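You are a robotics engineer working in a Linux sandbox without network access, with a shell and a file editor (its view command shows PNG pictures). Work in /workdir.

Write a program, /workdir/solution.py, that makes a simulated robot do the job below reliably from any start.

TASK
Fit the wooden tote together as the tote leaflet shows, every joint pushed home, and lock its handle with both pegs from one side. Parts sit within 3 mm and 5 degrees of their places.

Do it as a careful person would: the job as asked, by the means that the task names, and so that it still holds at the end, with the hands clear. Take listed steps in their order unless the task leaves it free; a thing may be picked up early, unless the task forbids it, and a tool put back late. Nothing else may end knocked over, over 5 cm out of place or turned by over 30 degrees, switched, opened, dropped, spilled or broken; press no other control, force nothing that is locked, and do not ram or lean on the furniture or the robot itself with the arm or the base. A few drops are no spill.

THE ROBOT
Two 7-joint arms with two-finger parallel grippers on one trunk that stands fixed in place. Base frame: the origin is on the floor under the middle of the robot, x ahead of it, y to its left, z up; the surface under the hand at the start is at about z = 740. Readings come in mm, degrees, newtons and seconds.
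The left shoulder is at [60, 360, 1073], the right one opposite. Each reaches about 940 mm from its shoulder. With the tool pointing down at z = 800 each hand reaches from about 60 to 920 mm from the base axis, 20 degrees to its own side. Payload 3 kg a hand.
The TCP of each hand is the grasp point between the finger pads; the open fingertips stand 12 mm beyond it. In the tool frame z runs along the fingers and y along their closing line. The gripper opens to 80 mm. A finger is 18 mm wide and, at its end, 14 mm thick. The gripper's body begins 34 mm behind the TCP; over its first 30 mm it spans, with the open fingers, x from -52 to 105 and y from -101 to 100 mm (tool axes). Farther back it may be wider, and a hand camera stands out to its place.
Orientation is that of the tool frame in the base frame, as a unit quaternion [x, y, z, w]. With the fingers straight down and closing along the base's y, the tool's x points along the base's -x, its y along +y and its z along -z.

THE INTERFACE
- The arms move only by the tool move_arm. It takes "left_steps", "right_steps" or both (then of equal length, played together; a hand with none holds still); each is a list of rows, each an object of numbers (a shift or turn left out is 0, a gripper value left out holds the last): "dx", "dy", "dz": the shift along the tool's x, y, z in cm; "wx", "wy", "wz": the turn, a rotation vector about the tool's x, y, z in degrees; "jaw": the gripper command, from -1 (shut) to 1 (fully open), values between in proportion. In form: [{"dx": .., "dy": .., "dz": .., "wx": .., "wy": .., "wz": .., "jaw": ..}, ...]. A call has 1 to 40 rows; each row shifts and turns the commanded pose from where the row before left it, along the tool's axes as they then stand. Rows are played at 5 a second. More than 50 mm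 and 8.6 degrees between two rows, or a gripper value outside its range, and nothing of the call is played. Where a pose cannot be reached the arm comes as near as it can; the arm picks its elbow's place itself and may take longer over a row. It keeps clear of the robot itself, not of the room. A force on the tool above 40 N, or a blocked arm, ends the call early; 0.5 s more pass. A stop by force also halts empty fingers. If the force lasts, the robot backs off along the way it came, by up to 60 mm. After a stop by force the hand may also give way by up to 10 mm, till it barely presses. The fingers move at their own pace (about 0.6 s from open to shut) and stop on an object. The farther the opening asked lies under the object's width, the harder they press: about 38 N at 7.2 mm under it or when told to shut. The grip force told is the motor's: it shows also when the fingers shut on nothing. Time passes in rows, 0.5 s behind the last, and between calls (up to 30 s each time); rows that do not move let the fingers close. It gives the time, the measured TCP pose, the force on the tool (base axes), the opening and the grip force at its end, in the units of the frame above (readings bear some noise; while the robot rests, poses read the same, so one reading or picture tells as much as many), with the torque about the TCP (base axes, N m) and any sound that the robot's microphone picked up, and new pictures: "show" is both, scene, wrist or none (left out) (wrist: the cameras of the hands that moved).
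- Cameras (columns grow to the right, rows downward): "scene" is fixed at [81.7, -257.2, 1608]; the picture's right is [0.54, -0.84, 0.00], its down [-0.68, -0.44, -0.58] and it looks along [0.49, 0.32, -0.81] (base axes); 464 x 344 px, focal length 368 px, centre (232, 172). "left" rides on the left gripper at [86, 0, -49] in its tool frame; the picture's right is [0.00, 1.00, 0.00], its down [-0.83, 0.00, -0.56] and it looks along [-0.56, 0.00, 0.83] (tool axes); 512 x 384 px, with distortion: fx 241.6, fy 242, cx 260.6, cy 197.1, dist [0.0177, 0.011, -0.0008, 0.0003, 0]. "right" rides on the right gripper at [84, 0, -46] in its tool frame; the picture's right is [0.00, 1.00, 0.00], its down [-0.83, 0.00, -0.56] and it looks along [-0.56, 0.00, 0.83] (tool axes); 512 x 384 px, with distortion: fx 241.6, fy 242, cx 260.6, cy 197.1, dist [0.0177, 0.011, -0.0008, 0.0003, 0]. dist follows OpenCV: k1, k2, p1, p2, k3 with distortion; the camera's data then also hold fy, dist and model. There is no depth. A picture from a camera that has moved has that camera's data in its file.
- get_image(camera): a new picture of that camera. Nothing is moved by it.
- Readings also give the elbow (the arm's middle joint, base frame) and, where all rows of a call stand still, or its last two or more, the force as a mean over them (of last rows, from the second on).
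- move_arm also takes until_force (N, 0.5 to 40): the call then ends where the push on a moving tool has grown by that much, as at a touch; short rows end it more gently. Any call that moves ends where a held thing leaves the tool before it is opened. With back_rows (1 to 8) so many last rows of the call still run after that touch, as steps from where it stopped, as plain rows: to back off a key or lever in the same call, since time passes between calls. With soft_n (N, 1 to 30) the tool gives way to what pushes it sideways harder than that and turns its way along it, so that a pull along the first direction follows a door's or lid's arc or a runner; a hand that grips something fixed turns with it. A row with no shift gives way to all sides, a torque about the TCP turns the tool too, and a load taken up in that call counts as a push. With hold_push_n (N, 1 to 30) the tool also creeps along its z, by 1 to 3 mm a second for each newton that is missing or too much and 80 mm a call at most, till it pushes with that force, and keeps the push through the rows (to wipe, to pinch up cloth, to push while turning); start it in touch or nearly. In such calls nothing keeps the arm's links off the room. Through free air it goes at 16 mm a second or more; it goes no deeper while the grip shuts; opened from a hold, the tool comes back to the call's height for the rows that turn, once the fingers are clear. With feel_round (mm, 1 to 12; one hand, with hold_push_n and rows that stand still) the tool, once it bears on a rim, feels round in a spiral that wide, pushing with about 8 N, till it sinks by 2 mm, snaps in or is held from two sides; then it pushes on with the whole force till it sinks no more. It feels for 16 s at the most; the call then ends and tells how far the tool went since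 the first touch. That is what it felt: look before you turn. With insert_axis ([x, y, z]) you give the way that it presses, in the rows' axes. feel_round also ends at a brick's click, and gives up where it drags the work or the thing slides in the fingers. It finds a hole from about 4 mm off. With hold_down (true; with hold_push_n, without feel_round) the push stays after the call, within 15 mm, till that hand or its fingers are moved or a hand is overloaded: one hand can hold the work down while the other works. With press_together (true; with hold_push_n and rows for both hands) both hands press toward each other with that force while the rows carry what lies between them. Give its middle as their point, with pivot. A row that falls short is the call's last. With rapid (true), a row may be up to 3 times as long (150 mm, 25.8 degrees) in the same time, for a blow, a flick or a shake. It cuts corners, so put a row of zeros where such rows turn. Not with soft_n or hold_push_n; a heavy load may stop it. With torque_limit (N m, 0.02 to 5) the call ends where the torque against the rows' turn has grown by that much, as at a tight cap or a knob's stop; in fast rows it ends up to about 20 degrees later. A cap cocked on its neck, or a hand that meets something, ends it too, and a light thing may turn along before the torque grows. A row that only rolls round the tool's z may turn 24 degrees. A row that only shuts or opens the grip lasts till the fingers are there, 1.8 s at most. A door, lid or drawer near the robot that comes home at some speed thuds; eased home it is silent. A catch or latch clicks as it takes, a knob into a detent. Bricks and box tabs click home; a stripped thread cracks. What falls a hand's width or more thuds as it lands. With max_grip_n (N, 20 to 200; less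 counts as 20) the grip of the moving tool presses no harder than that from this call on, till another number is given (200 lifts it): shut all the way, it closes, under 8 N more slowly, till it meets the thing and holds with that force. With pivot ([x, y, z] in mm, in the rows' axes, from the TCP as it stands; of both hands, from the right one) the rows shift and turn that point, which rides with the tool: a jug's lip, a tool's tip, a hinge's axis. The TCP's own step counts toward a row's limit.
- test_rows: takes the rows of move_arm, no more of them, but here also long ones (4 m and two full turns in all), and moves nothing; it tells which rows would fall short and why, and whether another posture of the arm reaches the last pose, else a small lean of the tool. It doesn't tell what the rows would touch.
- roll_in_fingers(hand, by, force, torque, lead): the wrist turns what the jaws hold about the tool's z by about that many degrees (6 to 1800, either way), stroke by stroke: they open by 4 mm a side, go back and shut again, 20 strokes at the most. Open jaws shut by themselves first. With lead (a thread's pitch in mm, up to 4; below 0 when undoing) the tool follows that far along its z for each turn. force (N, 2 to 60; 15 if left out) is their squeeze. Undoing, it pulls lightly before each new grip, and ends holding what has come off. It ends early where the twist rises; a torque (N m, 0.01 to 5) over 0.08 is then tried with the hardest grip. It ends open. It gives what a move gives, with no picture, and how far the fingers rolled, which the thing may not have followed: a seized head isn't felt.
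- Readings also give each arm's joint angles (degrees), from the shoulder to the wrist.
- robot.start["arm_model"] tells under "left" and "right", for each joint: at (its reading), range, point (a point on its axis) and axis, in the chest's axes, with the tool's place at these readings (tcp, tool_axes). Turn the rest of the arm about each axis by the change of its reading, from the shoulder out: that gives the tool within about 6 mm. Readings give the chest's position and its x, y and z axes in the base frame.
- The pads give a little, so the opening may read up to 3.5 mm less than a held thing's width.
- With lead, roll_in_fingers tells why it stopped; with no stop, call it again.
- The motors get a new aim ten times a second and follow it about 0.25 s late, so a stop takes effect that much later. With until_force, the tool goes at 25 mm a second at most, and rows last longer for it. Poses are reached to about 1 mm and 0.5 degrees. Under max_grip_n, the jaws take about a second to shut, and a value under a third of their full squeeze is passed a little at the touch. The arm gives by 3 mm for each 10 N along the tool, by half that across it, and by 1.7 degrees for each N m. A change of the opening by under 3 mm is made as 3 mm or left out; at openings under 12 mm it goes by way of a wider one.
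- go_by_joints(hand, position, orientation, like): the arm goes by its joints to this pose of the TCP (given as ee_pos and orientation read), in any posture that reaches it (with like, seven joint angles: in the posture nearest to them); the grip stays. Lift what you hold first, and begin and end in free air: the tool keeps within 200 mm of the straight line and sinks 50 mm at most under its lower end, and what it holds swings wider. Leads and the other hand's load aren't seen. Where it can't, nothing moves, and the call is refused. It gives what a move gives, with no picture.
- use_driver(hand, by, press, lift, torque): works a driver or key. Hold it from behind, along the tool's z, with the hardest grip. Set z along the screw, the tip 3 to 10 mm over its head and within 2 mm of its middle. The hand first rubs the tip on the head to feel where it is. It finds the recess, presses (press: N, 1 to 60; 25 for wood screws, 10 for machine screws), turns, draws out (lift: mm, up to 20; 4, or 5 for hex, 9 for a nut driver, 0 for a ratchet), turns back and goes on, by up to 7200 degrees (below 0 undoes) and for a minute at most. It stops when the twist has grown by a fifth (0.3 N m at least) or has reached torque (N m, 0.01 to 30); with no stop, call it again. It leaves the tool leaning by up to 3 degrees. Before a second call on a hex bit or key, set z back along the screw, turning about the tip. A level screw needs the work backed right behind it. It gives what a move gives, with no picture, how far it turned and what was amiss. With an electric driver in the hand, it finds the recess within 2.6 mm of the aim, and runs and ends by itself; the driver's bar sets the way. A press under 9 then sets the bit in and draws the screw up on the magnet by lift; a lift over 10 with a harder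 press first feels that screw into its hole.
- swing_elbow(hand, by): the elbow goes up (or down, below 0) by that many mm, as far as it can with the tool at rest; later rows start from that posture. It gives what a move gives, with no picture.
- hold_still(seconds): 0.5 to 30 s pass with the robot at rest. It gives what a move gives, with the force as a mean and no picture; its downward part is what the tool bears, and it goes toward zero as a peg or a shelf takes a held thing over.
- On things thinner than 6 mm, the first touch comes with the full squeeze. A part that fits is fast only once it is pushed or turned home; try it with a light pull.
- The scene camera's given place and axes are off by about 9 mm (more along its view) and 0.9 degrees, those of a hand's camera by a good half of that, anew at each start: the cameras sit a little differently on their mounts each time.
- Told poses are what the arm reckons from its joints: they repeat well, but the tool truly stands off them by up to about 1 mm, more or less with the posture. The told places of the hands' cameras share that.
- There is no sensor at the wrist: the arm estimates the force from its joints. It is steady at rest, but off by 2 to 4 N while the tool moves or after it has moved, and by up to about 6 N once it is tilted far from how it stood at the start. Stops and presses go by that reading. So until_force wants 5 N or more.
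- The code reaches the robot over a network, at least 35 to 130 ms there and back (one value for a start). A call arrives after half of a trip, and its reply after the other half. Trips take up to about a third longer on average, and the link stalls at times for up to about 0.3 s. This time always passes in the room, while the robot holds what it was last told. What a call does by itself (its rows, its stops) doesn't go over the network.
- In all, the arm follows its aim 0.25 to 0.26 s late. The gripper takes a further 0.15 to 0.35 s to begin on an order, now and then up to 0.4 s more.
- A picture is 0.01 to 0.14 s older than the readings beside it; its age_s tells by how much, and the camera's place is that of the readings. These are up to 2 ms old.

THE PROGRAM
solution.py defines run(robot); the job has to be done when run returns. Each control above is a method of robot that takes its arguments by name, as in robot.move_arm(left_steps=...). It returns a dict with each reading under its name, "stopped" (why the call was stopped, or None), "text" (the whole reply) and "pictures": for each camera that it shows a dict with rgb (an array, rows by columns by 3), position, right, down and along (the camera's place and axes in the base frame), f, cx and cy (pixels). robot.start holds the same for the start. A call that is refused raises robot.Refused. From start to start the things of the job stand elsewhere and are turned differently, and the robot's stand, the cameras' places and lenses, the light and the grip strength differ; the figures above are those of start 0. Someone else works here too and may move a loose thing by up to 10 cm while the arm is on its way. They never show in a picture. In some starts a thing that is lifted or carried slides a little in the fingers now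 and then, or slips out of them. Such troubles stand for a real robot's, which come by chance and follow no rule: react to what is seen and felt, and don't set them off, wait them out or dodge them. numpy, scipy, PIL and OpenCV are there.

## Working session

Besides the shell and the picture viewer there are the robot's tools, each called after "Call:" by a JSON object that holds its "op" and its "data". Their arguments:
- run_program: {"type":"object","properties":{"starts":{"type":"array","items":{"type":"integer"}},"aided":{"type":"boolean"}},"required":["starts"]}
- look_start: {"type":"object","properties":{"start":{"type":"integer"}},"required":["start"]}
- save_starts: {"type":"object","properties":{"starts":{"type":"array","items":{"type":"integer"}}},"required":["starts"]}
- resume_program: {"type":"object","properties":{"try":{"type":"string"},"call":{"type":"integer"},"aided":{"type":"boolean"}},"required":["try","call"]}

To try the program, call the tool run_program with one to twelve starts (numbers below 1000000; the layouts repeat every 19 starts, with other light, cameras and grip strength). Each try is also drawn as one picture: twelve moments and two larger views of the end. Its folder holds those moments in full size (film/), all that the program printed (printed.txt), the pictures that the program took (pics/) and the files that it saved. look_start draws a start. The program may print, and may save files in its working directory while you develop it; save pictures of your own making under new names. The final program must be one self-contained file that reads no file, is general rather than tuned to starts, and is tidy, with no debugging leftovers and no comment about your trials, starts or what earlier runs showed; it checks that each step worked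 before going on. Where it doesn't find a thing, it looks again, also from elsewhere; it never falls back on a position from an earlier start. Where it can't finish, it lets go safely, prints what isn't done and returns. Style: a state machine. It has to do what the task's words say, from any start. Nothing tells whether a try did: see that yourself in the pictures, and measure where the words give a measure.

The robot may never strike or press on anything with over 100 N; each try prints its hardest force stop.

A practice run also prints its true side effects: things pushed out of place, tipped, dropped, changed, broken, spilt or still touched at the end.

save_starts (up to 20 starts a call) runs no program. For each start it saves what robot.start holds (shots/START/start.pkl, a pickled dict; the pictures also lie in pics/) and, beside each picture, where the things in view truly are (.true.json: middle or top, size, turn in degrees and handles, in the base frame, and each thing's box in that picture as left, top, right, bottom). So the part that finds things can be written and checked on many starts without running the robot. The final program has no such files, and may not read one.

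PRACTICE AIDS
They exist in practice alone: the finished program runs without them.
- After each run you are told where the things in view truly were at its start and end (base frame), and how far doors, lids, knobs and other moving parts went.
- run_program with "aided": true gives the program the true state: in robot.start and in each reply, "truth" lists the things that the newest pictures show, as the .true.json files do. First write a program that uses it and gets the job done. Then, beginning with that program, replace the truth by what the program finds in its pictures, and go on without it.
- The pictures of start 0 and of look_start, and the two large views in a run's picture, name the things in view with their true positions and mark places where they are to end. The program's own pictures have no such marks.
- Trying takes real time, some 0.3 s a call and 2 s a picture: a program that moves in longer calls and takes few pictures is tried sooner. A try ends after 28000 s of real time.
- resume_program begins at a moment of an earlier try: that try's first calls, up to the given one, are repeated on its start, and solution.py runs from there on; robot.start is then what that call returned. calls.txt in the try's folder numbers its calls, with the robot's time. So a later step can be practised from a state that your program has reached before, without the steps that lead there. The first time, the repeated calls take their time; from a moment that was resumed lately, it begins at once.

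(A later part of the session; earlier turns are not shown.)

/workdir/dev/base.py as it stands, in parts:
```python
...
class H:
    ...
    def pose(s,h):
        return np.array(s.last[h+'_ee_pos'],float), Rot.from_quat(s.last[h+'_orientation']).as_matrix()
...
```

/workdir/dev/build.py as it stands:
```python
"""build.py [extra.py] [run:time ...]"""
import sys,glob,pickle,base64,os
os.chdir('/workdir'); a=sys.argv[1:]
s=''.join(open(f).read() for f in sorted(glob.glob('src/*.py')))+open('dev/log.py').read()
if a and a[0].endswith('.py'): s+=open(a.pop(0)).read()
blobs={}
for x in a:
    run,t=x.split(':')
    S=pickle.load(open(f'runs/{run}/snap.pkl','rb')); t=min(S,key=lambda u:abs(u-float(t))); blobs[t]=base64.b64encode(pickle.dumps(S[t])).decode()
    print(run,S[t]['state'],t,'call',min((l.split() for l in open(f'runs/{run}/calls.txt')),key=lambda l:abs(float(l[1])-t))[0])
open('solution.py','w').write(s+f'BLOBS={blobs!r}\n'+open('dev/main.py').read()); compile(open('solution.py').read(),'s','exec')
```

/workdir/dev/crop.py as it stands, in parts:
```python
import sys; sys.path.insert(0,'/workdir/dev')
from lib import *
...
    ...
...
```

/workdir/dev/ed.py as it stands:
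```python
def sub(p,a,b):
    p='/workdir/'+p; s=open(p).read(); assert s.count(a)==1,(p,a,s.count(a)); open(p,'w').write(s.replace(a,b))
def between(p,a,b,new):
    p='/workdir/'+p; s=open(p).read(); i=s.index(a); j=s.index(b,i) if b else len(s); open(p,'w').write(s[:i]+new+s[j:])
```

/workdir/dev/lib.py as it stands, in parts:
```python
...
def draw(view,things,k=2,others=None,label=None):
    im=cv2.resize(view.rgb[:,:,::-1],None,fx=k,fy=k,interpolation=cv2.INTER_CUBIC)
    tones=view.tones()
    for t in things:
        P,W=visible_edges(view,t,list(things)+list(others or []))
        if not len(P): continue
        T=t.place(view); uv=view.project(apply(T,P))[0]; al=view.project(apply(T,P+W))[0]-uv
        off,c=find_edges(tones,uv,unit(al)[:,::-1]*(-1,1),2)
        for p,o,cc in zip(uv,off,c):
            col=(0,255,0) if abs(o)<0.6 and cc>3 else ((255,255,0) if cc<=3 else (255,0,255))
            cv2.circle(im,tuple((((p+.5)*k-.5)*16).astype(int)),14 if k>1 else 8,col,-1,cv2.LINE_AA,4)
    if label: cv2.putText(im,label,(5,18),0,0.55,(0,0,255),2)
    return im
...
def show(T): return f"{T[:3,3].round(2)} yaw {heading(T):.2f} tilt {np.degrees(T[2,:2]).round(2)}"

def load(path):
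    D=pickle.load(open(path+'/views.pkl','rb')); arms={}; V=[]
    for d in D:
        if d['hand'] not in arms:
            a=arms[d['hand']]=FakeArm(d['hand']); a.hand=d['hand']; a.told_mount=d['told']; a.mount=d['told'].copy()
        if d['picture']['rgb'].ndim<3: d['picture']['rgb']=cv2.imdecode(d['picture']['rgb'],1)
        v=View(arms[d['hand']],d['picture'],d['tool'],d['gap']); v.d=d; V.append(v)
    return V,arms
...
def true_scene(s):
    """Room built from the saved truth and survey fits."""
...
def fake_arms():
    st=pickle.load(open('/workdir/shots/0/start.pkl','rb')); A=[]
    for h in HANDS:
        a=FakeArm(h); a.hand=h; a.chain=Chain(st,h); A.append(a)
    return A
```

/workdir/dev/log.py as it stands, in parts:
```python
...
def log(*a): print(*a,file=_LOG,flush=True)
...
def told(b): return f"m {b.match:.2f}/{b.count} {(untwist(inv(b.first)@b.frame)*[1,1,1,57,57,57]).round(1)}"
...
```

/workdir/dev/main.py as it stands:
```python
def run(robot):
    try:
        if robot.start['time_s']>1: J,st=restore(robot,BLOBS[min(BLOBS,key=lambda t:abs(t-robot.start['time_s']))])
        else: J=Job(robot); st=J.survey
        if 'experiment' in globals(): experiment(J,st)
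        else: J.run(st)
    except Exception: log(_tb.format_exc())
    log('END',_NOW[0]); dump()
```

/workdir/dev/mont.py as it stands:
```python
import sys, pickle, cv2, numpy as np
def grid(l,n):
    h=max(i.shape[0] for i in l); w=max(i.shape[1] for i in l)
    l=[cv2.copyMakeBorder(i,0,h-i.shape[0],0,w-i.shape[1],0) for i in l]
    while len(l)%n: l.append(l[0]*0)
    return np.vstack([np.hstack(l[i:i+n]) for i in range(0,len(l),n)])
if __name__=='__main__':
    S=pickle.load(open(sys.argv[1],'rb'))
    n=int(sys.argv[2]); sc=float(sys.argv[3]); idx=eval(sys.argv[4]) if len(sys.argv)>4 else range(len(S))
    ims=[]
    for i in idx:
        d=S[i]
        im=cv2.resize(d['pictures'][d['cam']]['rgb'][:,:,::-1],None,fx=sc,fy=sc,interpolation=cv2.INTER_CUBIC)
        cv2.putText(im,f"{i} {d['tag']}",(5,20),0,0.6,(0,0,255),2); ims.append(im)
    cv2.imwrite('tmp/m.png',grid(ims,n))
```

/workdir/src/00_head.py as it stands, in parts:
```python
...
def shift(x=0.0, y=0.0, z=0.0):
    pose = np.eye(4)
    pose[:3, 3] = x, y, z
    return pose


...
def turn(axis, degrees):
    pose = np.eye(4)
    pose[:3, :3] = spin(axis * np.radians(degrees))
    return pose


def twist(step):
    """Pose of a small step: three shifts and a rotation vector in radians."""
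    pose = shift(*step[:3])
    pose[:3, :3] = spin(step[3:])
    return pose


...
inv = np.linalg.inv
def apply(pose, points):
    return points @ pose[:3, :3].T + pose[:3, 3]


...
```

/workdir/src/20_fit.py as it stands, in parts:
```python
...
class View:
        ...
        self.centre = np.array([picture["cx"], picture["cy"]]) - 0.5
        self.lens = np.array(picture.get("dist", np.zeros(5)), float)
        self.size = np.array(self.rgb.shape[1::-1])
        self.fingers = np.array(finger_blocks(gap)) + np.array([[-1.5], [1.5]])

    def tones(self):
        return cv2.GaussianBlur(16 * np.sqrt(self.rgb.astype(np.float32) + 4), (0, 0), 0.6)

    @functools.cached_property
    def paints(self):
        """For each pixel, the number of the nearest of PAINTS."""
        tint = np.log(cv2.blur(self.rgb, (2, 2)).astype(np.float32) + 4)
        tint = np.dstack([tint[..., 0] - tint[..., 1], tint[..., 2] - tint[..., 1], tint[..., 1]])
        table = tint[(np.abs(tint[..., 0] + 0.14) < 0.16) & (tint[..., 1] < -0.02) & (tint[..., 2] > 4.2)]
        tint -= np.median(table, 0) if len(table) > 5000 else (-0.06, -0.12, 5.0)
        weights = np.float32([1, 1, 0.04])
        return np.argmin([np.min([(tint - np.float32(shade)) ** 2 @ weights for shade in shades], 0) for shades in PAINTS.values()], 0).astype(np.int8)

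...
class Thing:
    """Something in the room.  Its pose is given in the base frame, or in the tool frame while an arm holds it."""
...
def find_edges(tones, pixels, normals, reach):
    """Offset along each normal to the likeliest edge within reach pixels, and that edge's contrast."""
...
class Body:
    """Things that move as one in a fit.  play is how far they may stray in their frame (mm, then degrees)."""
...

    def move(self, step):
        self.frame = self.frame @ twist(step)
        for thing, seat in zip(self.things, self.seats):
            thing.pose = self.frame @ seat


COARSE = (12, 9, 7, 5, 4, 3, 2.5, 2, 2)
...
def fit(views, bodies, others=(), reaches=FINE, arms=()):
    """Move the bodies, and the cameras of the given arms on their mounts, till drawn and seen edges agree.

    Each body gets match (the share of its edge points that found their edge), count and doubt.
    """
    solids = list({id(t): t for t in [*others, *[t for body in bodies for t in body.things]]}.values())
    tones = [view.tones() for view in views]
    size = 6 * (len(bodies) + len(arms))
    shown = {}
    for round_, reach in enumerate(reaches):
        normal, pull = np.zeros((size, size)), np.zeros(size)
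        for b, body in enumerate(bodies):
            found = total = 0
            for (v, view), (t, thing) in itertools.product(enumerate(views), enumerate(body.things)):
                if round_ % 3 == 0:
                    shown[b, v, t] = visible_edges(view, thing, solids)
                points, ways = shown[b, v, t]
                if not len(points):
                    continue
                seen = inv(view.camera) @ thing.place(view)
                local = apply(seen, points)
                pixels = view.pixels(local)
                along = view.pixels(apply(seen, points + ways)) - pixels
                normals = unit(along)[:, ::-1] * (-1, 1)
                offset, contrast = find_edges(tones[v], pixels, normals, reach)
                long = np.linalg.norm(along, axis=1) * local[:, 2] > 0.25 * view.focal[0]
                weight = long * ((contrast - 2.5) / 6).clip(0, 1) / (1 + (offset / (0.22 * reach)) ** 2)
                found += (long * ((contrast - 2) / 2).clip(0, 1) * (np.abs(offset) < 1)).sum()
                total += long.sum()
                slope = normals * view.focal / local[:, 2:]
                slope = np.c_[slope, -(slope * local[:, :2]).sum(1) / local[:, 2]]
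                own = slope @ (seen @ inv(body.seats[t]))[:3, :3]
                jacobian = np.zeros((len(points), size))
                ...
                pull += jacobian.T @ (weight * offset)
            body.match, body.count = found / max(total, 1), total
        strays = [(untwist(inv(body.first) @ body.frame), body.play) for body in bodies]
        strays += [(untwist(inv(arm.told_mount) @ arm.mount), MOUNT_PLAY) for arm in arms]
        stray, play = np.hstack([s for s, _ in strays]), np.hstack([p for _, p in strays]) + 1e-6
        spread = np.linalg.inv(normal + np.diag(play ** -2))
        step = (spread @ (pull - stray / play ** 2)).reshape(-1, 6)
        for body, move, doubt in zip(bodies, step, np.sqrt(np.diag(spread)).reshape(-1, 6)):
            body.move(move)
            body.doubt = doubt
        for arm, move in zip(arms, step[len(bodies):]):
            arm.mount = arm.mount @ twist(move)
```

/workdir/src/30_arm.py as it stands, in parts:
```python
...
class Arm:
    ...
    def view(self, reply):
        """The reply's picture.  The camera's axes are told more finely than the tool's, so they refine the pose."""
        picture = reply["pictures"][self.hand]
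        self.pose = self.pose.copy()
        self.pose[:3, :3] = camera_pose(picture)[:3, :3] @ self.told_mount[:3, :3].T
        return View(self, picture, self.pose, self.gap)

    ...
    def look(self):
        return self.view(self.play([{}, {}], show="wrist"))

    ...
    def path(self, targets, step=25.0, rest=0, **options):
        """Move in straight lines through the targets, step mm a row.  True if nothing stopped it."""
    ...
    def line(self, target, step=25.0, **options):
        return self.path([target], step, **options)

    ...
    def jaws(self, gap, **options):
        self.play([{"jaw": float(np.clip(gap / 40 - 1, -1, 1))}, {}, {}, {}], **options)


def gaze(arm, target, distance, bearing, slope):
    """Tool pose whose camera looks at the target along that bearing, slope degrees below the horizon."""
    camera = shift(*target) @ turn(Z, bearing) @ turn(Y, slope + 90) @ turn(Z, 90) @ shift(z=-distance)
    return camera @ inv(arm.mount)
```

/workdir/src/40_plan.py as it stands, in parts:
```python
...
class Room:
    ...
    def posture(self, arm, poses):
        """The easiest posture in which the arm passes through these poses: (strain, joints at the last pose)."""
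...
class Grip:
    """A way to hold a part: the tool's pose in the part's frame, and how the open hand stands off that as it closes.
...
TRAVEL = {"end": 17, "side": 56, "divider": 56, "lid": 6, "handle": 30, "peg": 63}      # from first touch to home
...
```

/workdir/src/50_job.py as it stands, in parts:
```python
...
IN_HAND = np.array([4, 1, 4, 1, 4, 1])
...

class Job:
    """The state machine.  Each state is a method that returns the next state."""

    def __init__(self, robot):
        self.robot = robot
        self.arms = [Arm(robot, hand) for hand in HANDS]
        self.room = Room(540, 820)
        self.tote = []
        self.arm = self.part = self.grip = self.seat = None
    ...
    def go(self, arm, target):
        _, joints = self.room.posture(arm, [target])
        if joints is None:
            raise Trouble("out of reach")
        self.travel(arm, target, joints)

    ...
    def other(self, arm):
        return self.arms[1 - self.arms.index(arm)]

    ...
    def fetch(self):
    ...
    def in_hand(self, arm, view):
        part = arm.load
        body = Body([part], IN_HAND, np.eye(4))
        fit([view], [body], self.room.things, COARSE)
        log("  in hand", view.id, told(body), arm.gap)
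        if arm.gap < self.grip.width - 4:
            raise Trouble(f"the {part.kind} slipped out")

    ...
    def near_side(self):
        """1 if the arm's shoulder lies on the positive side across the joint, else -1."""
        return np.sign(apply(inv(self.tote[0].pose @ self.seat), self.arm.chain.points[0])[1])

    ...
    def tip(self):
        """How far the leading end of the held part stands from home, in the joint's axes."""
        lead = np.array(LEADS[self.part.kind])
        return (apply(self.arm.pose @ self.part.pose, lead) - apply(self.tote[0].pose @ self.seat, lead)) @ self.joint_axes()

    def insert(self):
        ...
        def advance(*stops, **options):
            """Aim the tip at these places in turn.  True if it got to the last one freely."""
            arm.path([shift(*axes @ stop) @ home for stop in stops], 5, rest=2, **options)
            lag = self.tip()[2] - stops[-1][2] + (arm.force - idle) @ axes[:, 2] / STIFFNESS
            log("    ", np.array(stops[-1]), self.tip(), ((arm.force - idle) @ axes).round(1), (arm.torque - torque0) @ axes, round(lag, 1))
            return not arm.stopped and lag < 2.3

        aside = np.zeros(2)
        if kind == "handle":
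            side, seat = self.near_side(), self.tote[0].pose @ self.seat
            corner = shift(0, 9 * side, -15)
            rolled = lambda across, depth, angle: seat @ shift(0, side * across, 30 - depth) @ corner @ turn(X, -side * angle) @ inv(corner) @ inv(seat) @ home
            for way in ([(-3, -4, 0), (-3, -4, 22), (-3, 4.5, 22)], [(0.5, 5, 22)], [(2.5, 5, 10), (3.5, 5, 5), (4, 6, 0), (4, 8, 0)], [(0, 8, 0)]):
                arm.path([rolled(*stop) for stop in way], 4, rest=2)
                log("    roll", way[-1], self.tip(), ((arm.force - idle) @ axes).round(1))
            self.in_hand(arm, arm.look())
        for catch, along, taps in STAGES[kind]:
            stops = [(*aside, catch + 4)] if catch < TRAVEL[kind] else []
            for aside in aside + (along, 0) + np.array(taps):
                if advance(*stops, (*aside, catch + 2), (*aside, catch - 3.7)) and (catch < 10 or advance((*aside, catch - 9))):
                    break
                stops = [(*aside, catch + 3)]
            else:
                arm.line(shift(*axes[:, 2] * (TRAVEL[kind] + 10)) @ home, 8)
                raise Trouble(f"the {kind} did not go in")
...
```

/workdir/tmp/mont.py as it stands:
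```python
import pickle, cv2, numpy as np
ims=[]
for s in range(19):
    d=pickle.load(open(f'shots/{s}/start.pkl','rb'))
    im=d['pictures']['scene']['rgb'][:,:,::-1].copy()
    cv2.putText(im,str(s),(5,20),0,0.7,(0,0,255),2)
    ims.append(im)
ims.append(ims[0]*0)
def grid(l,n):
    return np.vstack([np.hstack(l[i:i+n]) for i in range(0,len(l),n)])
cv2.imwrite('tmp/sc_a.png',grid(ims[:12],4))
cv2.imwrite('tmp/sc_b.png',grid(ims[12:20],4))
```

```bash
cd /workdir; cut -c1-150 runs/023_start2/log.txt | tail -42; cd dev; cat > /tmp/a.py <<'E'
import sys; sys.path.insert(0,'/workdir/dev')
from lib import *
V,A=load('/workdir/runs/'+sys.argv[1]); ims=[]
x0,x1,y0,y1=map(int,sys.argv[2].split(',')); k=float(sys.argv[3])
for i in map(int,sys.argv[5:]):
    im=cv2.resize(V[i].rgb[y0:y1,x0:x1,::-1],None,fx=k,fy=k,interpolation=cv2.INTER_CUBIC); cv2.putText(im,str(i),(5,18),0,.6,(0,0,255),2); ims.append(im)
cv2.imwrite('/workdir/tmp/m.png',grid(ims,int(sys.argv[4])))
E
cp /tmp/a.py crop.py; python crop.py 023_start2 60,330,110,270 1.7 3 4 5 6 7 8 9 10 11 22
```

```text
  in hand 0 m 0.95/88 [ 0.9 -0.1 -0.3 -0.   0.4  0.1] 25.9
  tote m 0.84/428 [-0.1 -0.1 -0.6  0.1 -0.  -0.1] 
  in hand 1 m 0.91/87 [-0.  -0.  -0.1  0.  -0.1  0.1] 25.9
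  tote m 0.87/568 [-0.   0.1 -0.   0.   0.   0. ] 
  askew [-0.2   0.28  0.59 -0.4   0.08 -0.3 ]
  in hand 2 m 0.91/87 [ 0.1  0.  -0.  -0.  -0.  -0. ] 25.9
  tote m 0.88/691 [-0.   0.   0.1  0.   0.  -0. ] 
  askew [ 0.14 -0.24 -0.08  0.29 -0.14  0.22]
Traceback (most recent call last):
  File "solution.py", line 1169, in run
    if 'experiment' in globals(): experiment(J,st)
                                  ~~~~~~~~~~^^^^^^
  File "solution.py", line 1152, in experiment
    o.jaws(80); J.go(o,gaze(o,far,190,heading(J.tote[0].pose)+100,30)); o.look()
                ~~~~^^^^^^^^^^^^^^^^^^^^^^^^^^^^^^^^^^^^^^^^^^^^^^^^^^
  File "solution.py", line 879, in go
    raise Trouble("out of reach")
<run_path>.Trouble: out of reach

END 462.6Traceback (most recent call last):
  File "/workdir/dev/crop.py", line 6, in <module>
    im=cv2.resize(V[i].rgb[y0:y1,x0:x1,::-1],None,fx=k,fy=k,interpolation=cv2.INTER_CUBIC); cv2.putText(im,str(i),(5,18),0,.6,(0,0,255),2); ims.append(im)
                  ~^^^
IndexError: list index out of range
```

View /workdir/tmp/m.png

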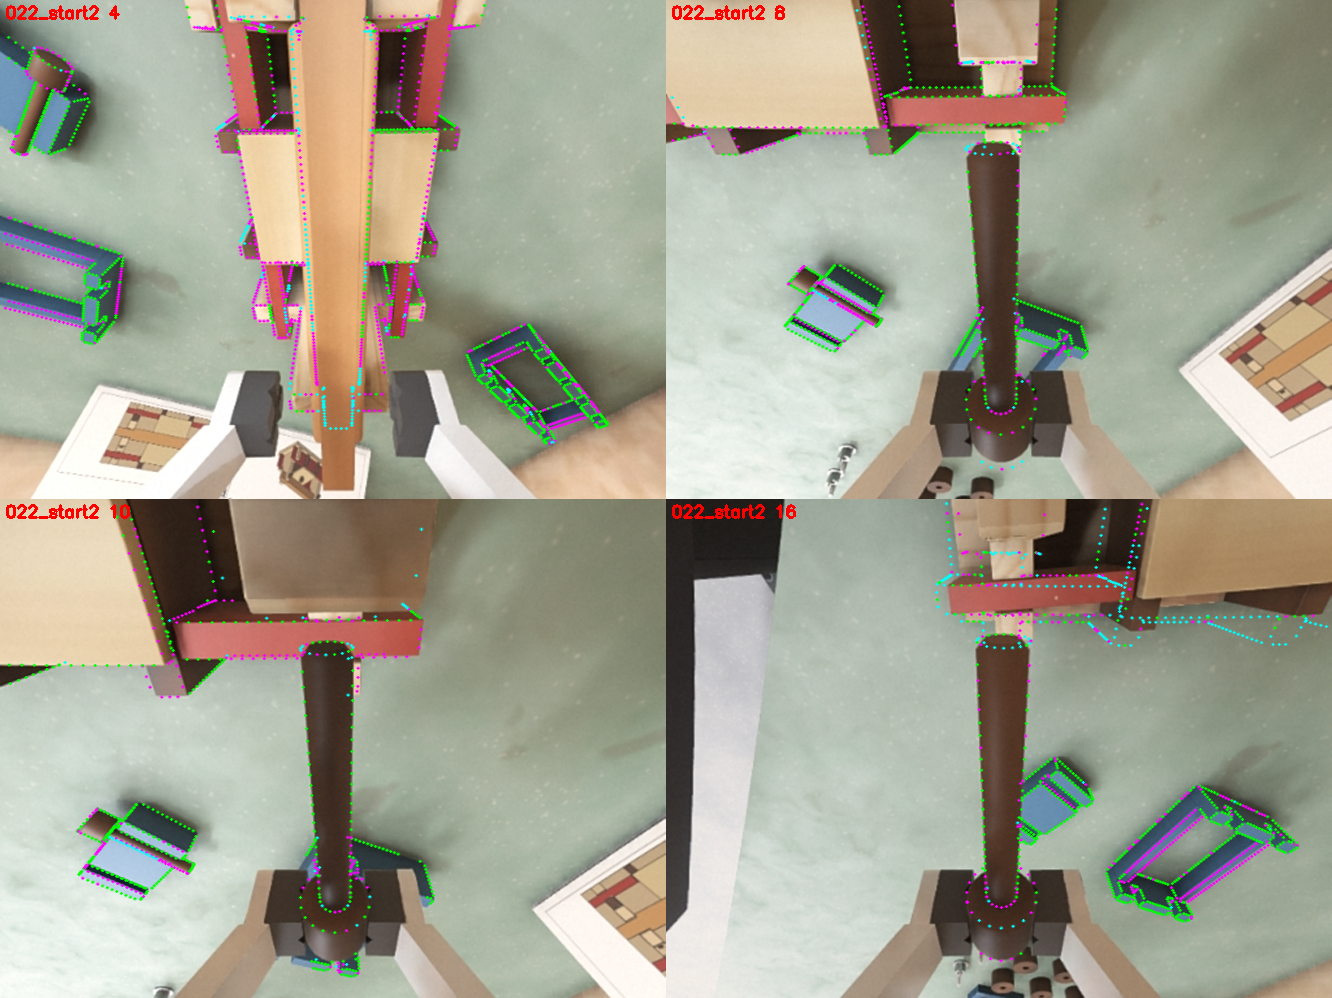

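```bash
cd /workdir/dev; cat > /tmp/a.py <<'E'
import sys; sys.path.insert(0,'/workdir/dev')
from lib import *
A=fake_arms(); r=true_scene(2)
print(A[1].chain.limits.T)
for sl in (20,30,40,56,70):
    print(sl,[round(r.posture(A[1],[gaze(A[1],(521,257,888),190,b,sl)])[0],1) for b in (80,100,117,130,150)], show(gaze(A[1],(521,257,888),190,117,sl)), gaze(A[1],(521,257,888),190,117,sl)[:3,2])
E
python /tmp/a.py
```

```text
[[-164.  -99. -164.    6. -164.  -33. -209.]
 [ 164.   99.  164.  174.  164.  179.  119.]]
20 [np.float64(0.3), np.float64(0.3), np.float64(0.2), np.float64(0.2), inf] [557.29 185.77 963.25] yaw -63.00 tilt [-33.49  -0.  ] [-0.27  0.52 -0.81]
30 [np.float64(0.1), np.float64(0.1), np.float64(0.1), np.float64(0.1), inf] [550.81 198.49 975.99] yaw -63.00 tilt [-24.91  -0.  ] [-0.2   0.39 -0.9 ]
40 [np.float64(0.0), np.float64(0.0), np.float64(0.0), np.float64(0.0), np.float64(3.5)] [543.42 213.   986.06] yaw -63.00 tilt [-15.57  -0.  ] [-0.12  0.24 -0.96]
56 [np.float64(0.0), np.float64(0.0), np.float64(0.0), np.float64(0.0), np.float64(0.4)] [530.28 238.78 995.87] yaw -63.00 tilt [ 0.23 -0.  ] [ 0. -0. -1.]
70 [inf, inf, inf, np.float64(2.8), np.float64(0.1)] [518.16 262.58 997.61] yaw -63.00 tilt [14.08 -0.  ] [ 0.11 -0.22 -0.97]
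```

```bash
cd /workdir; sed -i 's/gaze(o,far,190,heading(J.tote\[0\].pose)+100,30)/gaze(o,far+(15,8,0),250,119,12)/' dev/e10.py; python dev/build.py dev/e10.py 019_start2:444.1
```

```text
019_start2 bring 444.1 call 296
```

Call:
{"op": "resume_program", "data": {"try": "runs/019_start2", "call": 296}}

```text
start 2: the program ran to its end; ended at 556 s after 89 calls; force stops 0; side effects: tote handle is still touched; picture: runs/024_start2/film.png
truly, at the start (base frame, mm): tote floor middle [440.0, 216.0, 749.0], turned 27.0 degrees; tote end middle [607.0, 651.0, 819.0], turned -21.0 degrees; tote side middle [644.0, -5.0, 788.0], turned -88.0 degrees; tote divider middle [570.0, 554.0, 788.0], turned -21.0 degrees; locking peg middle [496.0, 10.0, 760.0], turned 74.0 degrees; tote end middle [589.0, 603.0, 819.0], turned -21.0 degrees; tote side middle [696.0, -4.0, 788.0], turned -88.0 degrees; tote divider middle [552.0, 508.0, 788.0], turned -21.0 degrees; locking peg middle [482.0, -37.0, 760.0], turned 74.0 degrees; tote lid middle [736.0, 364.0, 756.0], turned -28.0 degrees; tote handle middle [761.0, 24.0, 755.0], turned -93.0 degrees; wing nut middle [559.0, -280.0, 752.0], turned 110.0 degrees; round spacer middle [632.0, -285.0, 750.0], turned 90.0 degrees; round spacer middle [702.0, -285.0, 750.0], turned 90.0 degrees; peg rest middle [492.0, -15.0, 750.0], turned -106.0 degrees; wing nut middle [559.0, -355.0, 752.0], turned 110.0 degrees
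truly, at the end (base frame, mm): tote floor middle [440.0, 217.0, 749.0], turned 29.0 degrees; tote end middle [353.0, 170.0, 817.0], turned 119.0 degrees; tote side middle [464.0, 173.0, 786.0], turned 28.0 degrees; tote divider middle [407.0, 200.0, 786.0], turned -61.0 degrees; locking peg middle [496.0, 10.0, 760.0], turned 74.0 degrees; tote end middle [528.0, 265.0, 817.0], turned 119.0 degrees; tote side middle [416.0, 261.0, 786.0], turned -152.0 degrees; tote divider middle [474.0, 236.0, 786.0], turned -61.0 degrees; locking peg middle [482.0, -37.0, 760.0], turned 74.0 degrees; tote lid middle [440.0, 218.0, 824.0], turned 28.0 degrees; tote handle middle [443.0, 219.0, 913.0], turned 28.0 degrees; short board stand middle [670.0, -4.0, 758.0], turned 2.0 degrees; peg rest middle [492.0, -15.0, 750.0], turned -106.0 degrees; tote leaflet middle [943.0, 276.0, 873.0], turned -90.0 degrees; long board stand middle [580.0, 580.0, 758.0], turned -111.0 degrees
```

```bash
cd /workdir; cut -c1-150 runs/024_start2/log.txt | tail -n +9; cd dev; python crop.py 024_start2 40,320,130,260 1.6 3 4 5 6 7 8 9 10 11 22 33 || rm ../tmp/m.png
```

```text
dx 0 [-0.03 -0.13 33.16] 4
    roll (-3, -4, 22) [-0.49  2.25 38.01] [ 1.1 -1.6 -1. ] 5
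    roll (-3, 4.5, 22) [-0.39  2.53 30.32] [-0.3  1.5  2.4] 6
    roll (0.5, 5, 22) [-0.24  0.12 30.44] [0.6 3.8 2.1] 7
    roll (4, 6, 0) [-0.47 -2.64 26.05] [1.8 2.8 3.9] 8
    roll (0, 6, 0) [-0.22  0.31 24.85] [ 0.7 -2.6  0. ] 9
    roll (0, 10, 0) [-0.06  0.23 21.64] [ 1.  -1.9  3.8] 10
    roll (0, 14, 0) [-0.19  0.08 17.85] [ 0.5 -1.4  4.5] 11
  in hand 12 m 0.47/85 [-1.1  0.3 -2.  -0.   0.8 -0.3] 25.9
  in hand 13 m 0.35/83 [ 0.1 -0.2 -0.7  0.  -0.2  0. ] 25.9
  in hand 14 m 0.33/83 [-0.3  0.1  0.2 -0.1  1.1 -0.2] 25.9
  tote m 0.93/71 [-0.2 -2.   0.9 -0.   0.1  0.7] 
dx 1 [ 0.72  0.3  33.7 ] 15
    roll (-3, -4, 22) [ 0.83  1.29 35.59] [-0.9 -2.2 -0.9] 16
    roll (-3, 4.5, 22) [-0.47  2.09 29.44] [-1.   0.2  4.7] 17
    roll (0.5, 5, 22) [-0.42 -0.55 29.99] [-0.5  2.8  6.6] 18
    roll (4, 6, 0) [ 0.17 -2.81 25.2 ] [1.6 1.6 1.2] 19
    roll (0, 6, 0) [ 0.59  0.32 24.4 ] [ 0.9 -0.2 -0.5] 20
    roll (0, 10, 0) [ 0.37  0.32 24.4 ] [ 2.7 -3.7  9.4] 21
    roll (0, 14, 0) [ 0.29  0.62 24.2 ] [ 3.2 -5.3 18.9] 22
  in hand 23 m 0.51/92 [ 0.6 -0.3  2.  -0.1  1.9  0.1] 25.9
  in hand 24 m 0.51/91 [ 0.  -0.   0.  -0.1  0.  -0. ] 25.9
  in hand 25 m 0.46/92 [ 0.2 -0.3 -0.1 -0.1 -0.6  0.2] 25.9
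  tote m 0.83/62 [-0.3  0.7 -0.5  0.  -0.3  0.1] 
dx 2 [ 1.7  -0.16 33.07] 26
    roll (-3, -4, 22) [ 1.74  1.47 36.87] [0.6 0.6 0. ] 27
    roll (-3, 4.5, 22) [ 0.92  2.12 32.8 ] [ 0.9  0.3 15.4] 28
    roll (0.5, 5, 22) [ 0.96  0.19 33.  ] [-0.5  5.8 14.1] 29
    roll (4, 6, 0) [ 1.73 -2.53 27.78] [0.9 0.6 7.3] 30
    roll (0, 6, 0) [ 2.28 -0.33 27.07] [-0.2 -1.5  5.4] 31
    roll (0, 10, 0) [ 1.99  0.22 26.87] [ 2.1 -4.4 15.1] 32
    roll (0, 14, 0) [ 1.5   0.59 24.57] [ 2.8 -3.6 21.2] 33
  in hand 34 m 0.53/93 [ 0.4 -0.1  0.4 -0.1  0.5 -0.1] 25.5
  in hand 35 m 0.52/92 [ 0.  -0.   0.  -0.1  0.   0. ] 25.5
  in hand 36 m 0.50/94 [-0.   0.2  0.3 -0.1  0.1  0.1] 25.5
  tote m 0.89/47 [-0.2  0.4  0.1  0.   0.   0.3] 
END 556.1
```

View /workdir/tmp/m.png

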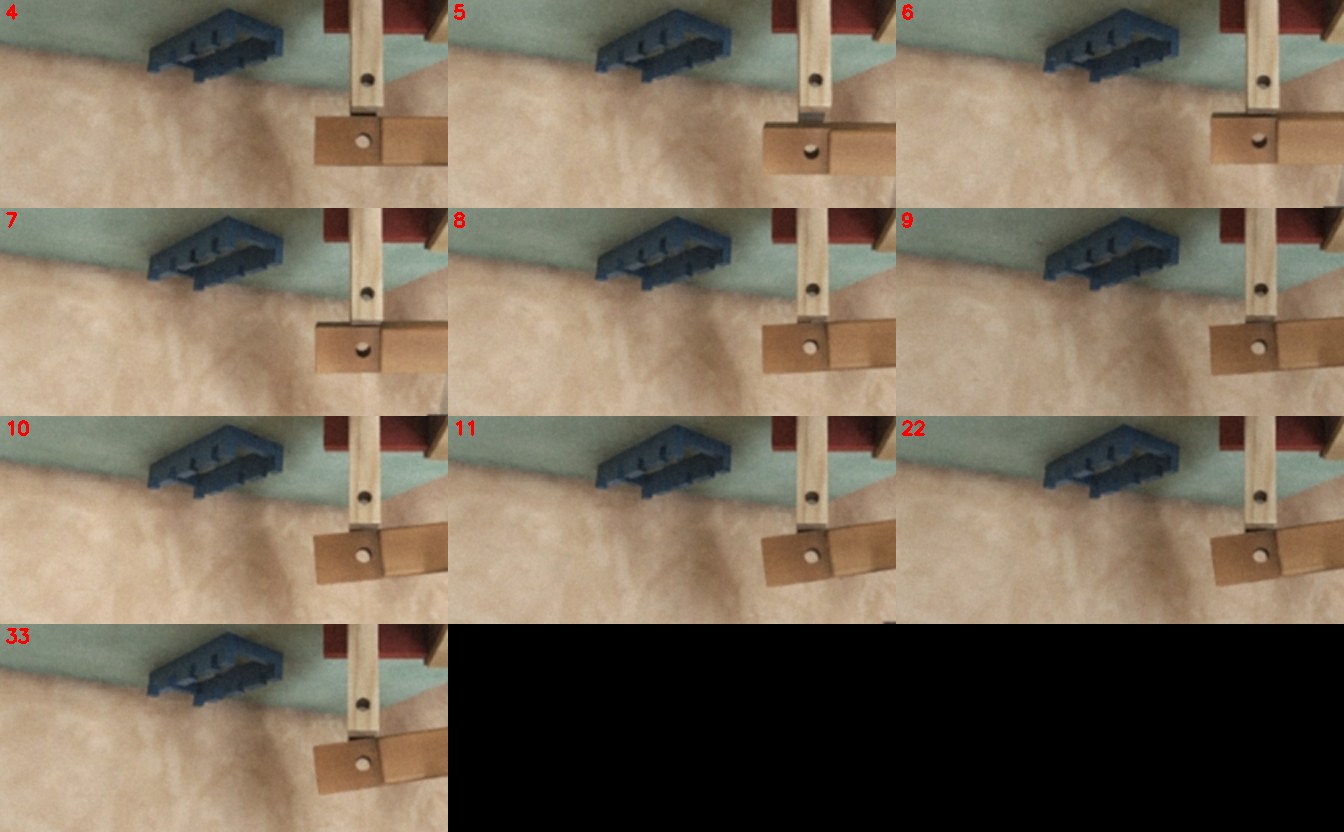

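```bash
cd /workdir; cat > tmp/p.py <<'E'
import sys; sys.path.insert(0,'dev')
from ed import *
f='src/50_job.py'
between(f,'''        if kind == "handle":
            side, seat''','''        for catch, along''','''        if kind == "handle":
            seat = self.tote[0].pose @ self.seat
            lead, side = np.sign(arm.pose[:3, 0] @ seat[:3, 0]), self.near_side()
            for way in FORKING:
                arm.path([seat @ tipped(lead, side, *stop) @ inv(seat) @ home for stop in way], 4, rest=2)
                log("    roll", way[-1], self.tip(), ((arm.force - idle) @ axes).round(1))
            self.in_hand(arm, arm.look())
''')
sub(f,'''class Job:''','''FORKING = [     # the handle's way into its forks; see tipped()
    [(-3.5, -3.5, -3.5, -4, -4, 0), (-3.5, -3.5, -3.5, -4, -8, 22), (-3.5, -3.5, -3.5, 4.5, -5, 22)],
    [(-3.5, 0, -3.5, 4.5, -5, 22)], [(2.5, 0, -3.5, 4.5, -5, 22)], [(2.5, 0.3, -3.5, 4.5, 4.5, 22)], [(2.5, 1, 1, 4.5, 4.5, 22)],
    [(2, 3, 3, 4.5, 4.5, 10), (1.5, 4, 4, 5, 5, 4), (1.5, 4.2, 4.2, 7, 7, 0)], [(0, 0, 0, 7, 7, 0)], [(0, 0, 0, 12, 12, 0)]]


def tipped(lead, side, along, across1, across2, depth1, depth2, roll):
    """The handle's pose off its seat, rolled so that its lower edge on that side hangs lowest.

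    The edge stands across toward that side, and depth deep, in the leading fork (1) and in the other (2).
    """
    edge = shift(0, 9 * side, -15)
    middle = shift(lead * along, side * (across1 + across2) / 2, TRAVEL["handle"] - (depth1 + depth2) / 2)
    slant = twist(np.array([0, 0, 0, 0, depth1 - depth2, side * (across1 - across2)]) * lead / 200)
    return middle @ edge @ slant @ turn(X, -side * roll) @ inv(edge)


class Job:''')
between(f,'''        body = Body([part], IN_HAND, np.eye(4))''','''        log("  in hand"''','''        down = view.tool[2, :3]
        slides = [shift(*-down * slide) @ turn(Y, pivot) for slide in (0, 6, 12, 18, 24) for pivot in (0, -5, 5, -11, 11, -20, 20)]
        body = best_fit([view], Body([part], IN_HAND, np.eye(4)), slides, self.room.things, 0.66 if part.kind == "peg" else 0.75)
''')
f='src/20_fit.py'
sub(f,'''    def tones(self):''','''    @functools.cached_property
    def tones(self):''')
sub(f,'''    tones = [view.tones() for view in views]
''','')
sub(f,'find_edges(tones[v], pixels','find_edges(view.tones, pixels')
sub(f,'''    def move(self, step):
        self.frame = self.frame @ twist(step)
        for thing, seat in zip(self.things, self.seats):
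            thing.pose = self.frame @ seat
''','''    def put(self, frame):
        self.frame = frame
        for thing, seat in zip(self.things, self.seats):
            thing.pose = frame @ seat
''')
sub(f,'body.move(move)','body.put(body.frame @ twist(move))')
open(f,'a').write('''def best_fit(views, body, frames, others, enough=1.0):
    """Fit the body from each of these frames in turn, till its match is enough, and leave it where it fitted best."""
    best, origin = None, body.frame
    for frame in frames:
        body.first = frame
        body.put(frame)
        fit(views, [body], others, COARSE)
        merit = body.match * body.count / (body.count + 10)
        if best is None or merit > best[0]:
            best = merit, body.frame, body.match, body.count
        if body.match >= enough and merit >= best[0]:
            break
    _, frame, body.match, body.count = best
    body.put(frame)
    body.first = origin
    return body


''')
sub('dev/lib.py','tones=view.tones()','tones=view.tones')
E
python tmp/p.py; python dev/build.py 019_start2:444.1 019_start0:423.6 019_start4:440 019_start7:405 019_start10:428.9
```

```text
019_start2 bring 444.1 call 296
019_start0 bring 423.6 call 283
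019_start4 bring 440.0 call 297
019_start7 bring 405.0 call 287
019_start10 bring 428.9 call 289
```

Call:
{"op": "resume_program", "data": {"try": "runs/019_start2", "call": 296}}

```text
start 2: the program ran to its end; ended at 573 s after 83 calls; force stops 0; side effects: tote peg2 is still touched; picture: runs/025_start2/film.png
truly, at the start (base frame, mm): tote floor middle [440.0, 216.0, 749.0], turned 27.0 degrees; tote end middle [607.0, 651.0, 819.0], turned -21.0 degrees; tote side middle [644.0, -5.0, 788.0], turned -88.0 degrees; tote divider middle [570.0, 554.0, 788.0], turned -21.0 degrees; locking peg middle [496.0, 10.0, 760.0], turned 74.0 degrees; tote end middle [589.0, 603.0, 819.0], turned -21.0 degrees; tote side middle [696.0, -4.0, 788.0], turned -88.0 degrees; tote divider middle [552.0, 508.0, 788.0], turned -21.0 degrees; locking peg middle [482.0, -37.0, 760.0], turned 74.0 degrees; tote lid middle [736.0, 364.0, 756.0], turned -28.0 degrees; tote handle middle [761.0, 24.0, 755.0], turned -93.0 degrees; wing nut middle [559.0, -280.0, 752.0], turned 110.0 degrees; round spacer middle [632.0, -285.0, 750.0], turned 90.0 degrees; round spacer middle [702.0, -285.0, 750.0], turned 90.0 degrees; peg rest middle [492.0, -15.0, 750.0], turned -106.0 degrees; wing nut middle [559.0, -355.0, 752.0], turned 110.0 degrees
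truly, at the end (base frame, mm): tote floor middle [435.0, 231.0, 749.0], turned 34.0 degrees; tote end middle [352.0, 175.0, 817.0], turned 124.0 degrees; tote side middle [463.0, 189.0, 786.0], turned 34.0 degrees; tote divider middle [403.0, 209.0, 786.0], turned -56.0 degrees; locking peg middle [497.0, 11.0, 760.0], turned 73.0 degrees; tote end middle [517.0, 287.0, 817.0], turned 124.0 degrees; tote side middle [406.0, 272.0, 786.0], turned -145.0 degrees; tote divider middle [466.0, 252.0, 786.0], turned -56.0 degrees; locking peg middle [565.0, 189.0, 934.0], turned -153.0 degrees; tote lid middle [434.0, 231.0, 824.0], turned 34.0 degrees; tote handle middle [435.0, 231.0, 878.0], turned 34.0 degrees; short board stand middle [670.0, -4.0, 758.0], turned 2.0 degrees; peg rest middle [492.0, -14.0, 750.0], turned -107.0 degrees; tote leaflet middle [943.0, 276.0, 873.0], turned -90.0 degrees
```

```bash
cd /workdir; tail -n +11 runs/025_start2/log.txt | cut -c1-130 | grep -v "^==\|askew\|see peg" | head -70
```

```text
    from [-0.01 -0.08 33.58]
    roll (-3.5, -3.5, -3.5, 4.5, -5, 22) [-3.66  2.65 33.46] [ 0.7 -1.3  1.6]
    roll (-3.5, 0, -3.5, 4.5, -5, 22) [-4.07  1.43 33.75] [ 0.9  0.2 -0.4]
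    roll (2.5, 0, -3.5, 4.5, -5, 22) [ 2.45  1.34 33.95] [ 0.4  0.5 -0.1]
    roll (2.5, 0.3, -3.5, 4.5, 4.5, 22) [ 1.99  1.06 29.15] [0.1 0.3 1. ]
    roll (2.5, 1, 1, 4.5, 4.5, 22) [ 2.01 -0.96 29.34] [-0.9  3.  -0. ]
    roll (1.5, 4.2, 4.2, 7, 7, 0) [ 0.95 -3.05 23.08] [0.7 2.4 1.1]
    roll (0, 0, 0, 7, 7, 0) [ 0.21 -0.23 22.58] [-0.1 -1.2 -0.1]
    roll (0, 0, 0, 12, 12, 0) [ 0.26 -0.05 17.78] [ 0.5 -0.8  0.7]
  in hand 3 m 0.90/87 [ 0.   0.1 -0.  -0.  -0.1  0. ] 25.9
     [0. 0. 2.] [-0.19  0.16  2.  ] [-0.3 -1.2  2.1] [ 0.19 -0.15  0.02] 1.0
     [ 0.  0. -8.] [-0.7   0.45  1.29] [ 3.  -6.1 24.9] [ 0.09 -0.17  0.  ] 21.2
     [0. 0. 0.] [-0.43  0.44  1.4 ] [ 0.5 -1.8  5.6] [0.25 0.07 0.01] 4.1
  seated 4 m 0.95/184 [-0.1  0.2  2.1 -0.5 -0.5  0.1] m 0.86/708 [ 0.  -0.3  0.7 -0.1  0.2  0.1] 
choose peg left 3.1 ((-13, 0, 0), 180, 0, 0, 0)
  gap 17.0 [ 1.4 -0.3  2.5]
  in hand 7 m 0.73/104 [-0.4  0.1 -0.9 -0.  -1.5  0.6] 17.0
  in hand 8 m 0.76/103 [-0.1 -0.  -0.1  0.  -0.6 -0.1] 17.0
  tote m 0.86/253 [-0.  -0.1  0.9 -0.1  0.   0.1] 
  in hand 9 m 0.75/103 [-0.   0.  -0.3  0.  -0.5 -0.1] 17.0
  tote m 0.82/427 [-0.3  0.1 -0.2  0.1  0.1  0. ] 
  in hand 10 m 0.73/103 [-0.  -0.  -0.3 -0.  -0.3  0. ] 17.0
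  tote m 0.81/604 [-0.   0.1 -0.1  0.1  0.2  0. ] 
    from [-0.76  0.73 66.1 ]
     [ 0.   0.  59.3] [-0.68  2.22 60.87] [-0.5 -0.2  1.5] [ 0.14 -0.06 -0.02] 2.3
     [ 0.  0. 54.] [-0.68  1.47 55.01] [0.9 1.4 1.9] [ 0.12 -0.07  0.16] 1.9
     [ 0.   0.  38.3] [-0.18  1.37 39.43] [-1.4  1.1  3.8] [-0.02 -0.04 -0.02] 2.9
     [ 0.   0.9 38.3] [ 0.01  2.77 40.11] [-0.3  1.2  3. ] [-0.03 -0.09 -0.1 ] 3.2
     [ 0.53 -0.73 38.3 ] [ 0.48  1.05 40.32] [-1.1  0.7  2.3] [ 0.   -0.12 -0.17] 3.1
     [-0.86  0.28 38.3 ] [-1.1   2.34 40.13] [0.7 1.  1.8] [ 0.13 -0.1   0.03] 2.7
     [ 0.86  0.28 38.3 ] [ 0.64  2.18 40.01] [-1.4  0.2  3.1] [-0.04 -0.02 -0.08] 3.2
     [-0.53 -0.73 38.3 ] [-0.41  1.49 40.56] [-2.   1.1  2.3] [-0.01  0.06 -0.25] 3.3
     [ 0.   1.8 38.3] [-0.41  4.37 39.76] [-0.6  0.5  1.4] [ 0.1   0.13 -0.1 ] 2.1
     [ 0.   1.8 33. ] [-0.58  4.47 34.44] [-0.7  1.3  2.6] [ 0.02  0.06 -0.05] 2.7
     [ 1.77  0.31 38.3 ] [ 1.35  1.78 39.59] [-1.   1.2 -0.2] [ 0.15  0.   -0.12] 1.2
     [ 1.77  0.31 33.  ] [ 1.5   2.51 35.17] [-0.7  1.   1.1] [ 0.16  0.06 -0.05] 2.7
     [ 0.62 -1.69 38.3 ] [ 0.6   0.78 39.65] [-0.4  0.5 -1.7] [ 0.17 -0.01 -0.07] 0.5
     [ 0.62 -1.69 33.  ] [ 0.18  0.8  35.41] [-0.4  1.4  2.5] [ 0.01 -0.05 -0.  ] 3.6
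     [-1.56 -0.9  38.3 ] [-1.32  0.88 39.86] [-0.3  1.4 -0.6] [ 0.27 -0.03 -0.11] 1.3
     [-1.56 -0.9  33.  ] [-2.29  1.45 35.23] [-0.5  1.   1. ] [ 0.26 -0.02 -0.15] 2.7
     [-1.16  1.38 38.3 ] [-0.67  3.06 40.3 ] [-1.2  0.7 -0.1] [ 0.03 -0.05 -0.07] 2.0
     [-1.16  1.38 33.  ] [-1.05  3.49 35.25] [-1.1  1.2  2. ] [ 0.01 -0.07 -0.09] 3.2
     [ 1.16  1.38 38.3 ] [ 1.11  3.98 40.49] [ 0.7  0.1 -2.2] [0.21 0.   0.04] 1.2
     [ 1.16  1.38 33.  ] [ 0.86  4.61 35.49] [-0.6  1.4  1.7] [ 0.02  0.1  -0.08] 3.3
     [ 1.56 -0.9  38.3 ] [ 1.46  1.51 40.67] [-1.1  1.2  0.5] [ 0.02  0.   -0.09] 2.6
     [-0.62 -1.69 38.3 ] [-1.31  0.88 40.53] [ 0.1 -0.4 -0.6] [ 0.08 -0.04  0.03] 1.9
     [-0.62 -1.69 33.  ] [-1.26  1.19 35.88] [-0.5  0.1  1.4] [ 0.07  0.03 -0.1 ] 3.5
     [-1.77  0.31 38.3 ] [-2.14  2.65 40.5 ] [-0.4  1.1  0.4] [ 0.01  0.   -0.04] 2.4
Trouble: the peg did not go in
  in hand 11 m 0.70/104 [ 1.7  0.   0.2  0.   5.2 -0.5] 17.0
  tote m 0.25/257 [ 1.1 -0.9 -0.  -0.2 -0.1 -0.9] 
Trouble: the tote is not where it was
END 572.5
```

```bash
cd /workdir; cat > dev/e11.py <<'E'
def experiment(J,st):
    J.fetch()
    arm=J.arm; o=J.other(arm); log('in hand',show(J.part.pose@inv(inv(J.grip.tool))))
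    J.go(arm,shift(520,130,1000)@turn(Z,0)@J.grip.tool); arm.look()
    tgt=apply(arm.pose@J.part.pose,np.array([35.,0,0]))
    o.jaws(80)
    for d,b,sl in ((170,90,0),(170,60,0)):
        J.go(o,gaze(o,tgt,d,b,sl)) if b==90 else o.line(gaze(o,tgt,d,b,sl)); v=o.look()
        t=Thing('peg',arm.pose@J.part.pose); bd=Body([t],np.array([4,4,4,1,4,4])); fit([v],[bd],[],COARSE); log('obs',v.id,told(bd),show(t.pose),'nominal',show(arm.pose@inv(J.grip.tool)),'own',show(arm.pose@J.part.pose))
E
grep "== fetch" runs/025_start2/log.txt; python dev/build.py dev/e11.py 025_start2:481
```

```text
== fetch t=486.7 real=60
025_start2 release 481.8 call 323
```

```bash
cd /workdir; python dev/build.py dev/e11.py 025_start2:486.7
```

```text
025_start2 fetch 486.7 call 326
```

Call:
{"op": "resume_program", "data": {"try": "runs/025_start2", "call": 326}}

```text
start 2: the program ran to its end; ended at 519 s after 20 calls; force stops 1, the hardest at 41 N; side effects: tote peg2 is still touched; picture: runs/026_start2/film.png
truly, at the start (base frame, mm): tote floor middle [440.0, 216.0, 749.0], turned 27.0 degrees; tote end middle [607.0, 651.0, 819.0], turned -21.0 degrees; tote side middle [644.0, -5.0, 788.0], turned -88.0 degrees; tote divider middle [570.0, 554.0, 788.0], turned -21.0 degrees; locking peg middle [496.0, 10.0, 760.0], turned 74.0 degrees; tote end middle [589.0, 603.0, 819.0], turned -21.0 degrees; tote side middle [696.0, -4.0, 788.0], turned -88.0 degrees; tote divider middle [552.0, 508.0, 788.0], turned -21.0 degrees; locking peg middle [482.0, -37.0, 760.0], turned 74.0 degrees; tote lid middle [736.0, 364.0, 756.0], turned -28.0 degrees; tote handle middle [761.0, 24.0, 755.0], turned -93.0 degrees; wing nut middle [559.0, -280.0, 752.0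], turned 110.0 degrees; round spacer middle [632.0, -285.0, 750.0], turned 90.0 degrees; round spacer middle [702.0, -285.0, 750.0], turned 90.0 degrees; peg rest middle [492.0, -15.0, 750.0], turned -106.0 degrees; wing nut middle [559.0, -355.0, 752.0], turned 110.0 degrees
truly, at the end (base frame, mm): tote floor middle [439.0, 216.0, 749.0], turned 27.0 degrees; tote end middle [351.0, 170.0, 817.0], turned 117.0 degrees; tote side middle [463.0, 172.0, 786.0], turned 27.0 degrees; locking peg middle [496.0, 10.0, 760.0], turned 74.0 degrees; tote end middle [529.0, 262.0, 817.0], turned 117.0 degrees; tote side middle [416.0, 261.0, 786.0], turned -153.0 degrees; tote divider middle [474.0, 234.0, 786.0], turned -63.0 degrees; locking peg middle [553.0, 143.0, 998.0], turned 95.0 degrees; tote lid middle [439.0, 216.0, 824.0], turned 27.0 degrees; tote handle middle [441.0, 216.0, 878.0], turned 27.0 degrees; peg rest middle [492.0, -15.0, 750.0], turned -106.0 degrees; short board stand middle [670.0, -4.0, 758.0], turned 2.0 degrees
```

```bash
cd /workdir; cat runs/026_start2/log.txt | cut -c1-260; cd dev; python crop.py 026_start2 136,376,70,330 2.6 2 3 4 || rm ../tmp/m.png
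```

```text
  see peg 0 m 0.88/116 [ 1.  -0.1 -0.   0.  -0.  -0.1] 
  see peg 1 m 0.82/229 [ 0.   0.  -0.4  0.  -0.1  0. ] 
  gap 17.0 [-0.4 -1.3  3. ]
  in hand 2 m 0.71/104 [-0.3  0.1 -1.1  0.  -1.1 -0.6] 17.0
in hand [-0.31  0.14 -1.15] yaw -0.57 tilt [1.13 0.01]
    REFUSED it found no way there; nothing moved [-11.4 -47.    0.3 148.   -0.2  78.9 -11.2] [  33.08   11.21   -0.    117.99   78.32   44.56 -114.09] [ 360.2 -419.6 1149.8] yaw -179.89 tilt [ 0.   -0.34] [ 555.45   59.12 1043.06] yaw -89.97 tilt [-47.47  -0.4
    STOP right stopped in row 3 (left hand): the force on the tool passed its limit at 41 N (the readings are from after the stop); the commanded pose is now the mea
Traceback (most recent call last):
  File "solution.py", line 1197, in run
    if 'experiment' in globals(): experiment(J,st)
                                  ~~~~~~~~~~^^^^^^
  File "solution.py", line 1190, in experiment
    J.go(o,gaze(o,tgt,d,b,sl)) if b==90 else o.line(gaze(o,tgt,d,b,sl)); v=o.look()
    ~~~~^^^^^^^^^^^^^^^^^^^^^^
  File "solution.py", line 915, in go
    self.travel(arm, target, joints)
    ~~~~~~~~~~~^^^^^^^^^^^^^^^^^^^^^
  File "solution.py", line 909, in travel
    raise Trouble("the hand was stopped as it came down")
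<run_path>.Trouble: the hand was stopped as it came down

END 518.9Traceback (most recent call last):
  File "/workdir/dev/crop.py", line 6, in <module>
    im=cv2.resize(V[i].rgb[y0:y1,x0:x1,::-1],None,fx=k,fy=k,interpolation=cv2.INTER_CUBIC); cv2.putText(im,str(i),(5,18),0,.6,(0,0,255),2); ims.append(im)
                  ~^^^
IndexError: list index out of range
```

View /workdir/tmp/m.png

```text
The path /workdir/tmp/m.png does not exist. Please provide a valid path.
```

```bash
cd /workdir/dev; cat > /tmp/a.py <<'E'
import sys; sys.path.insert(0,'/workdir/dev')
from lib import *
V,A=load('/workdir/runs/025_start2'); ims=[]
for i in (7,10):
    v=V[i]; v.arm.mount=v.d['mount']; g=Grip((-13,0,0),180,0,18,28); t=Thing('peg',v.tool@inv(g.tool))
    ims.append(draw(v,[t],4)[400:1480,860:1220]); ims.append(cv2.convertScaleAbs(cv2.resize(v.rgb[:,:,::-1],None,fx=4,fy=4,interpolation=cv2.INTER_CUBIC)[400:1480,860:1220],alpha=1.8))
cv2.imwrite('/workdir/tmp/m.png',grid(ims,4))
E
python /tmp/a.py
```

```text
(no output)
```

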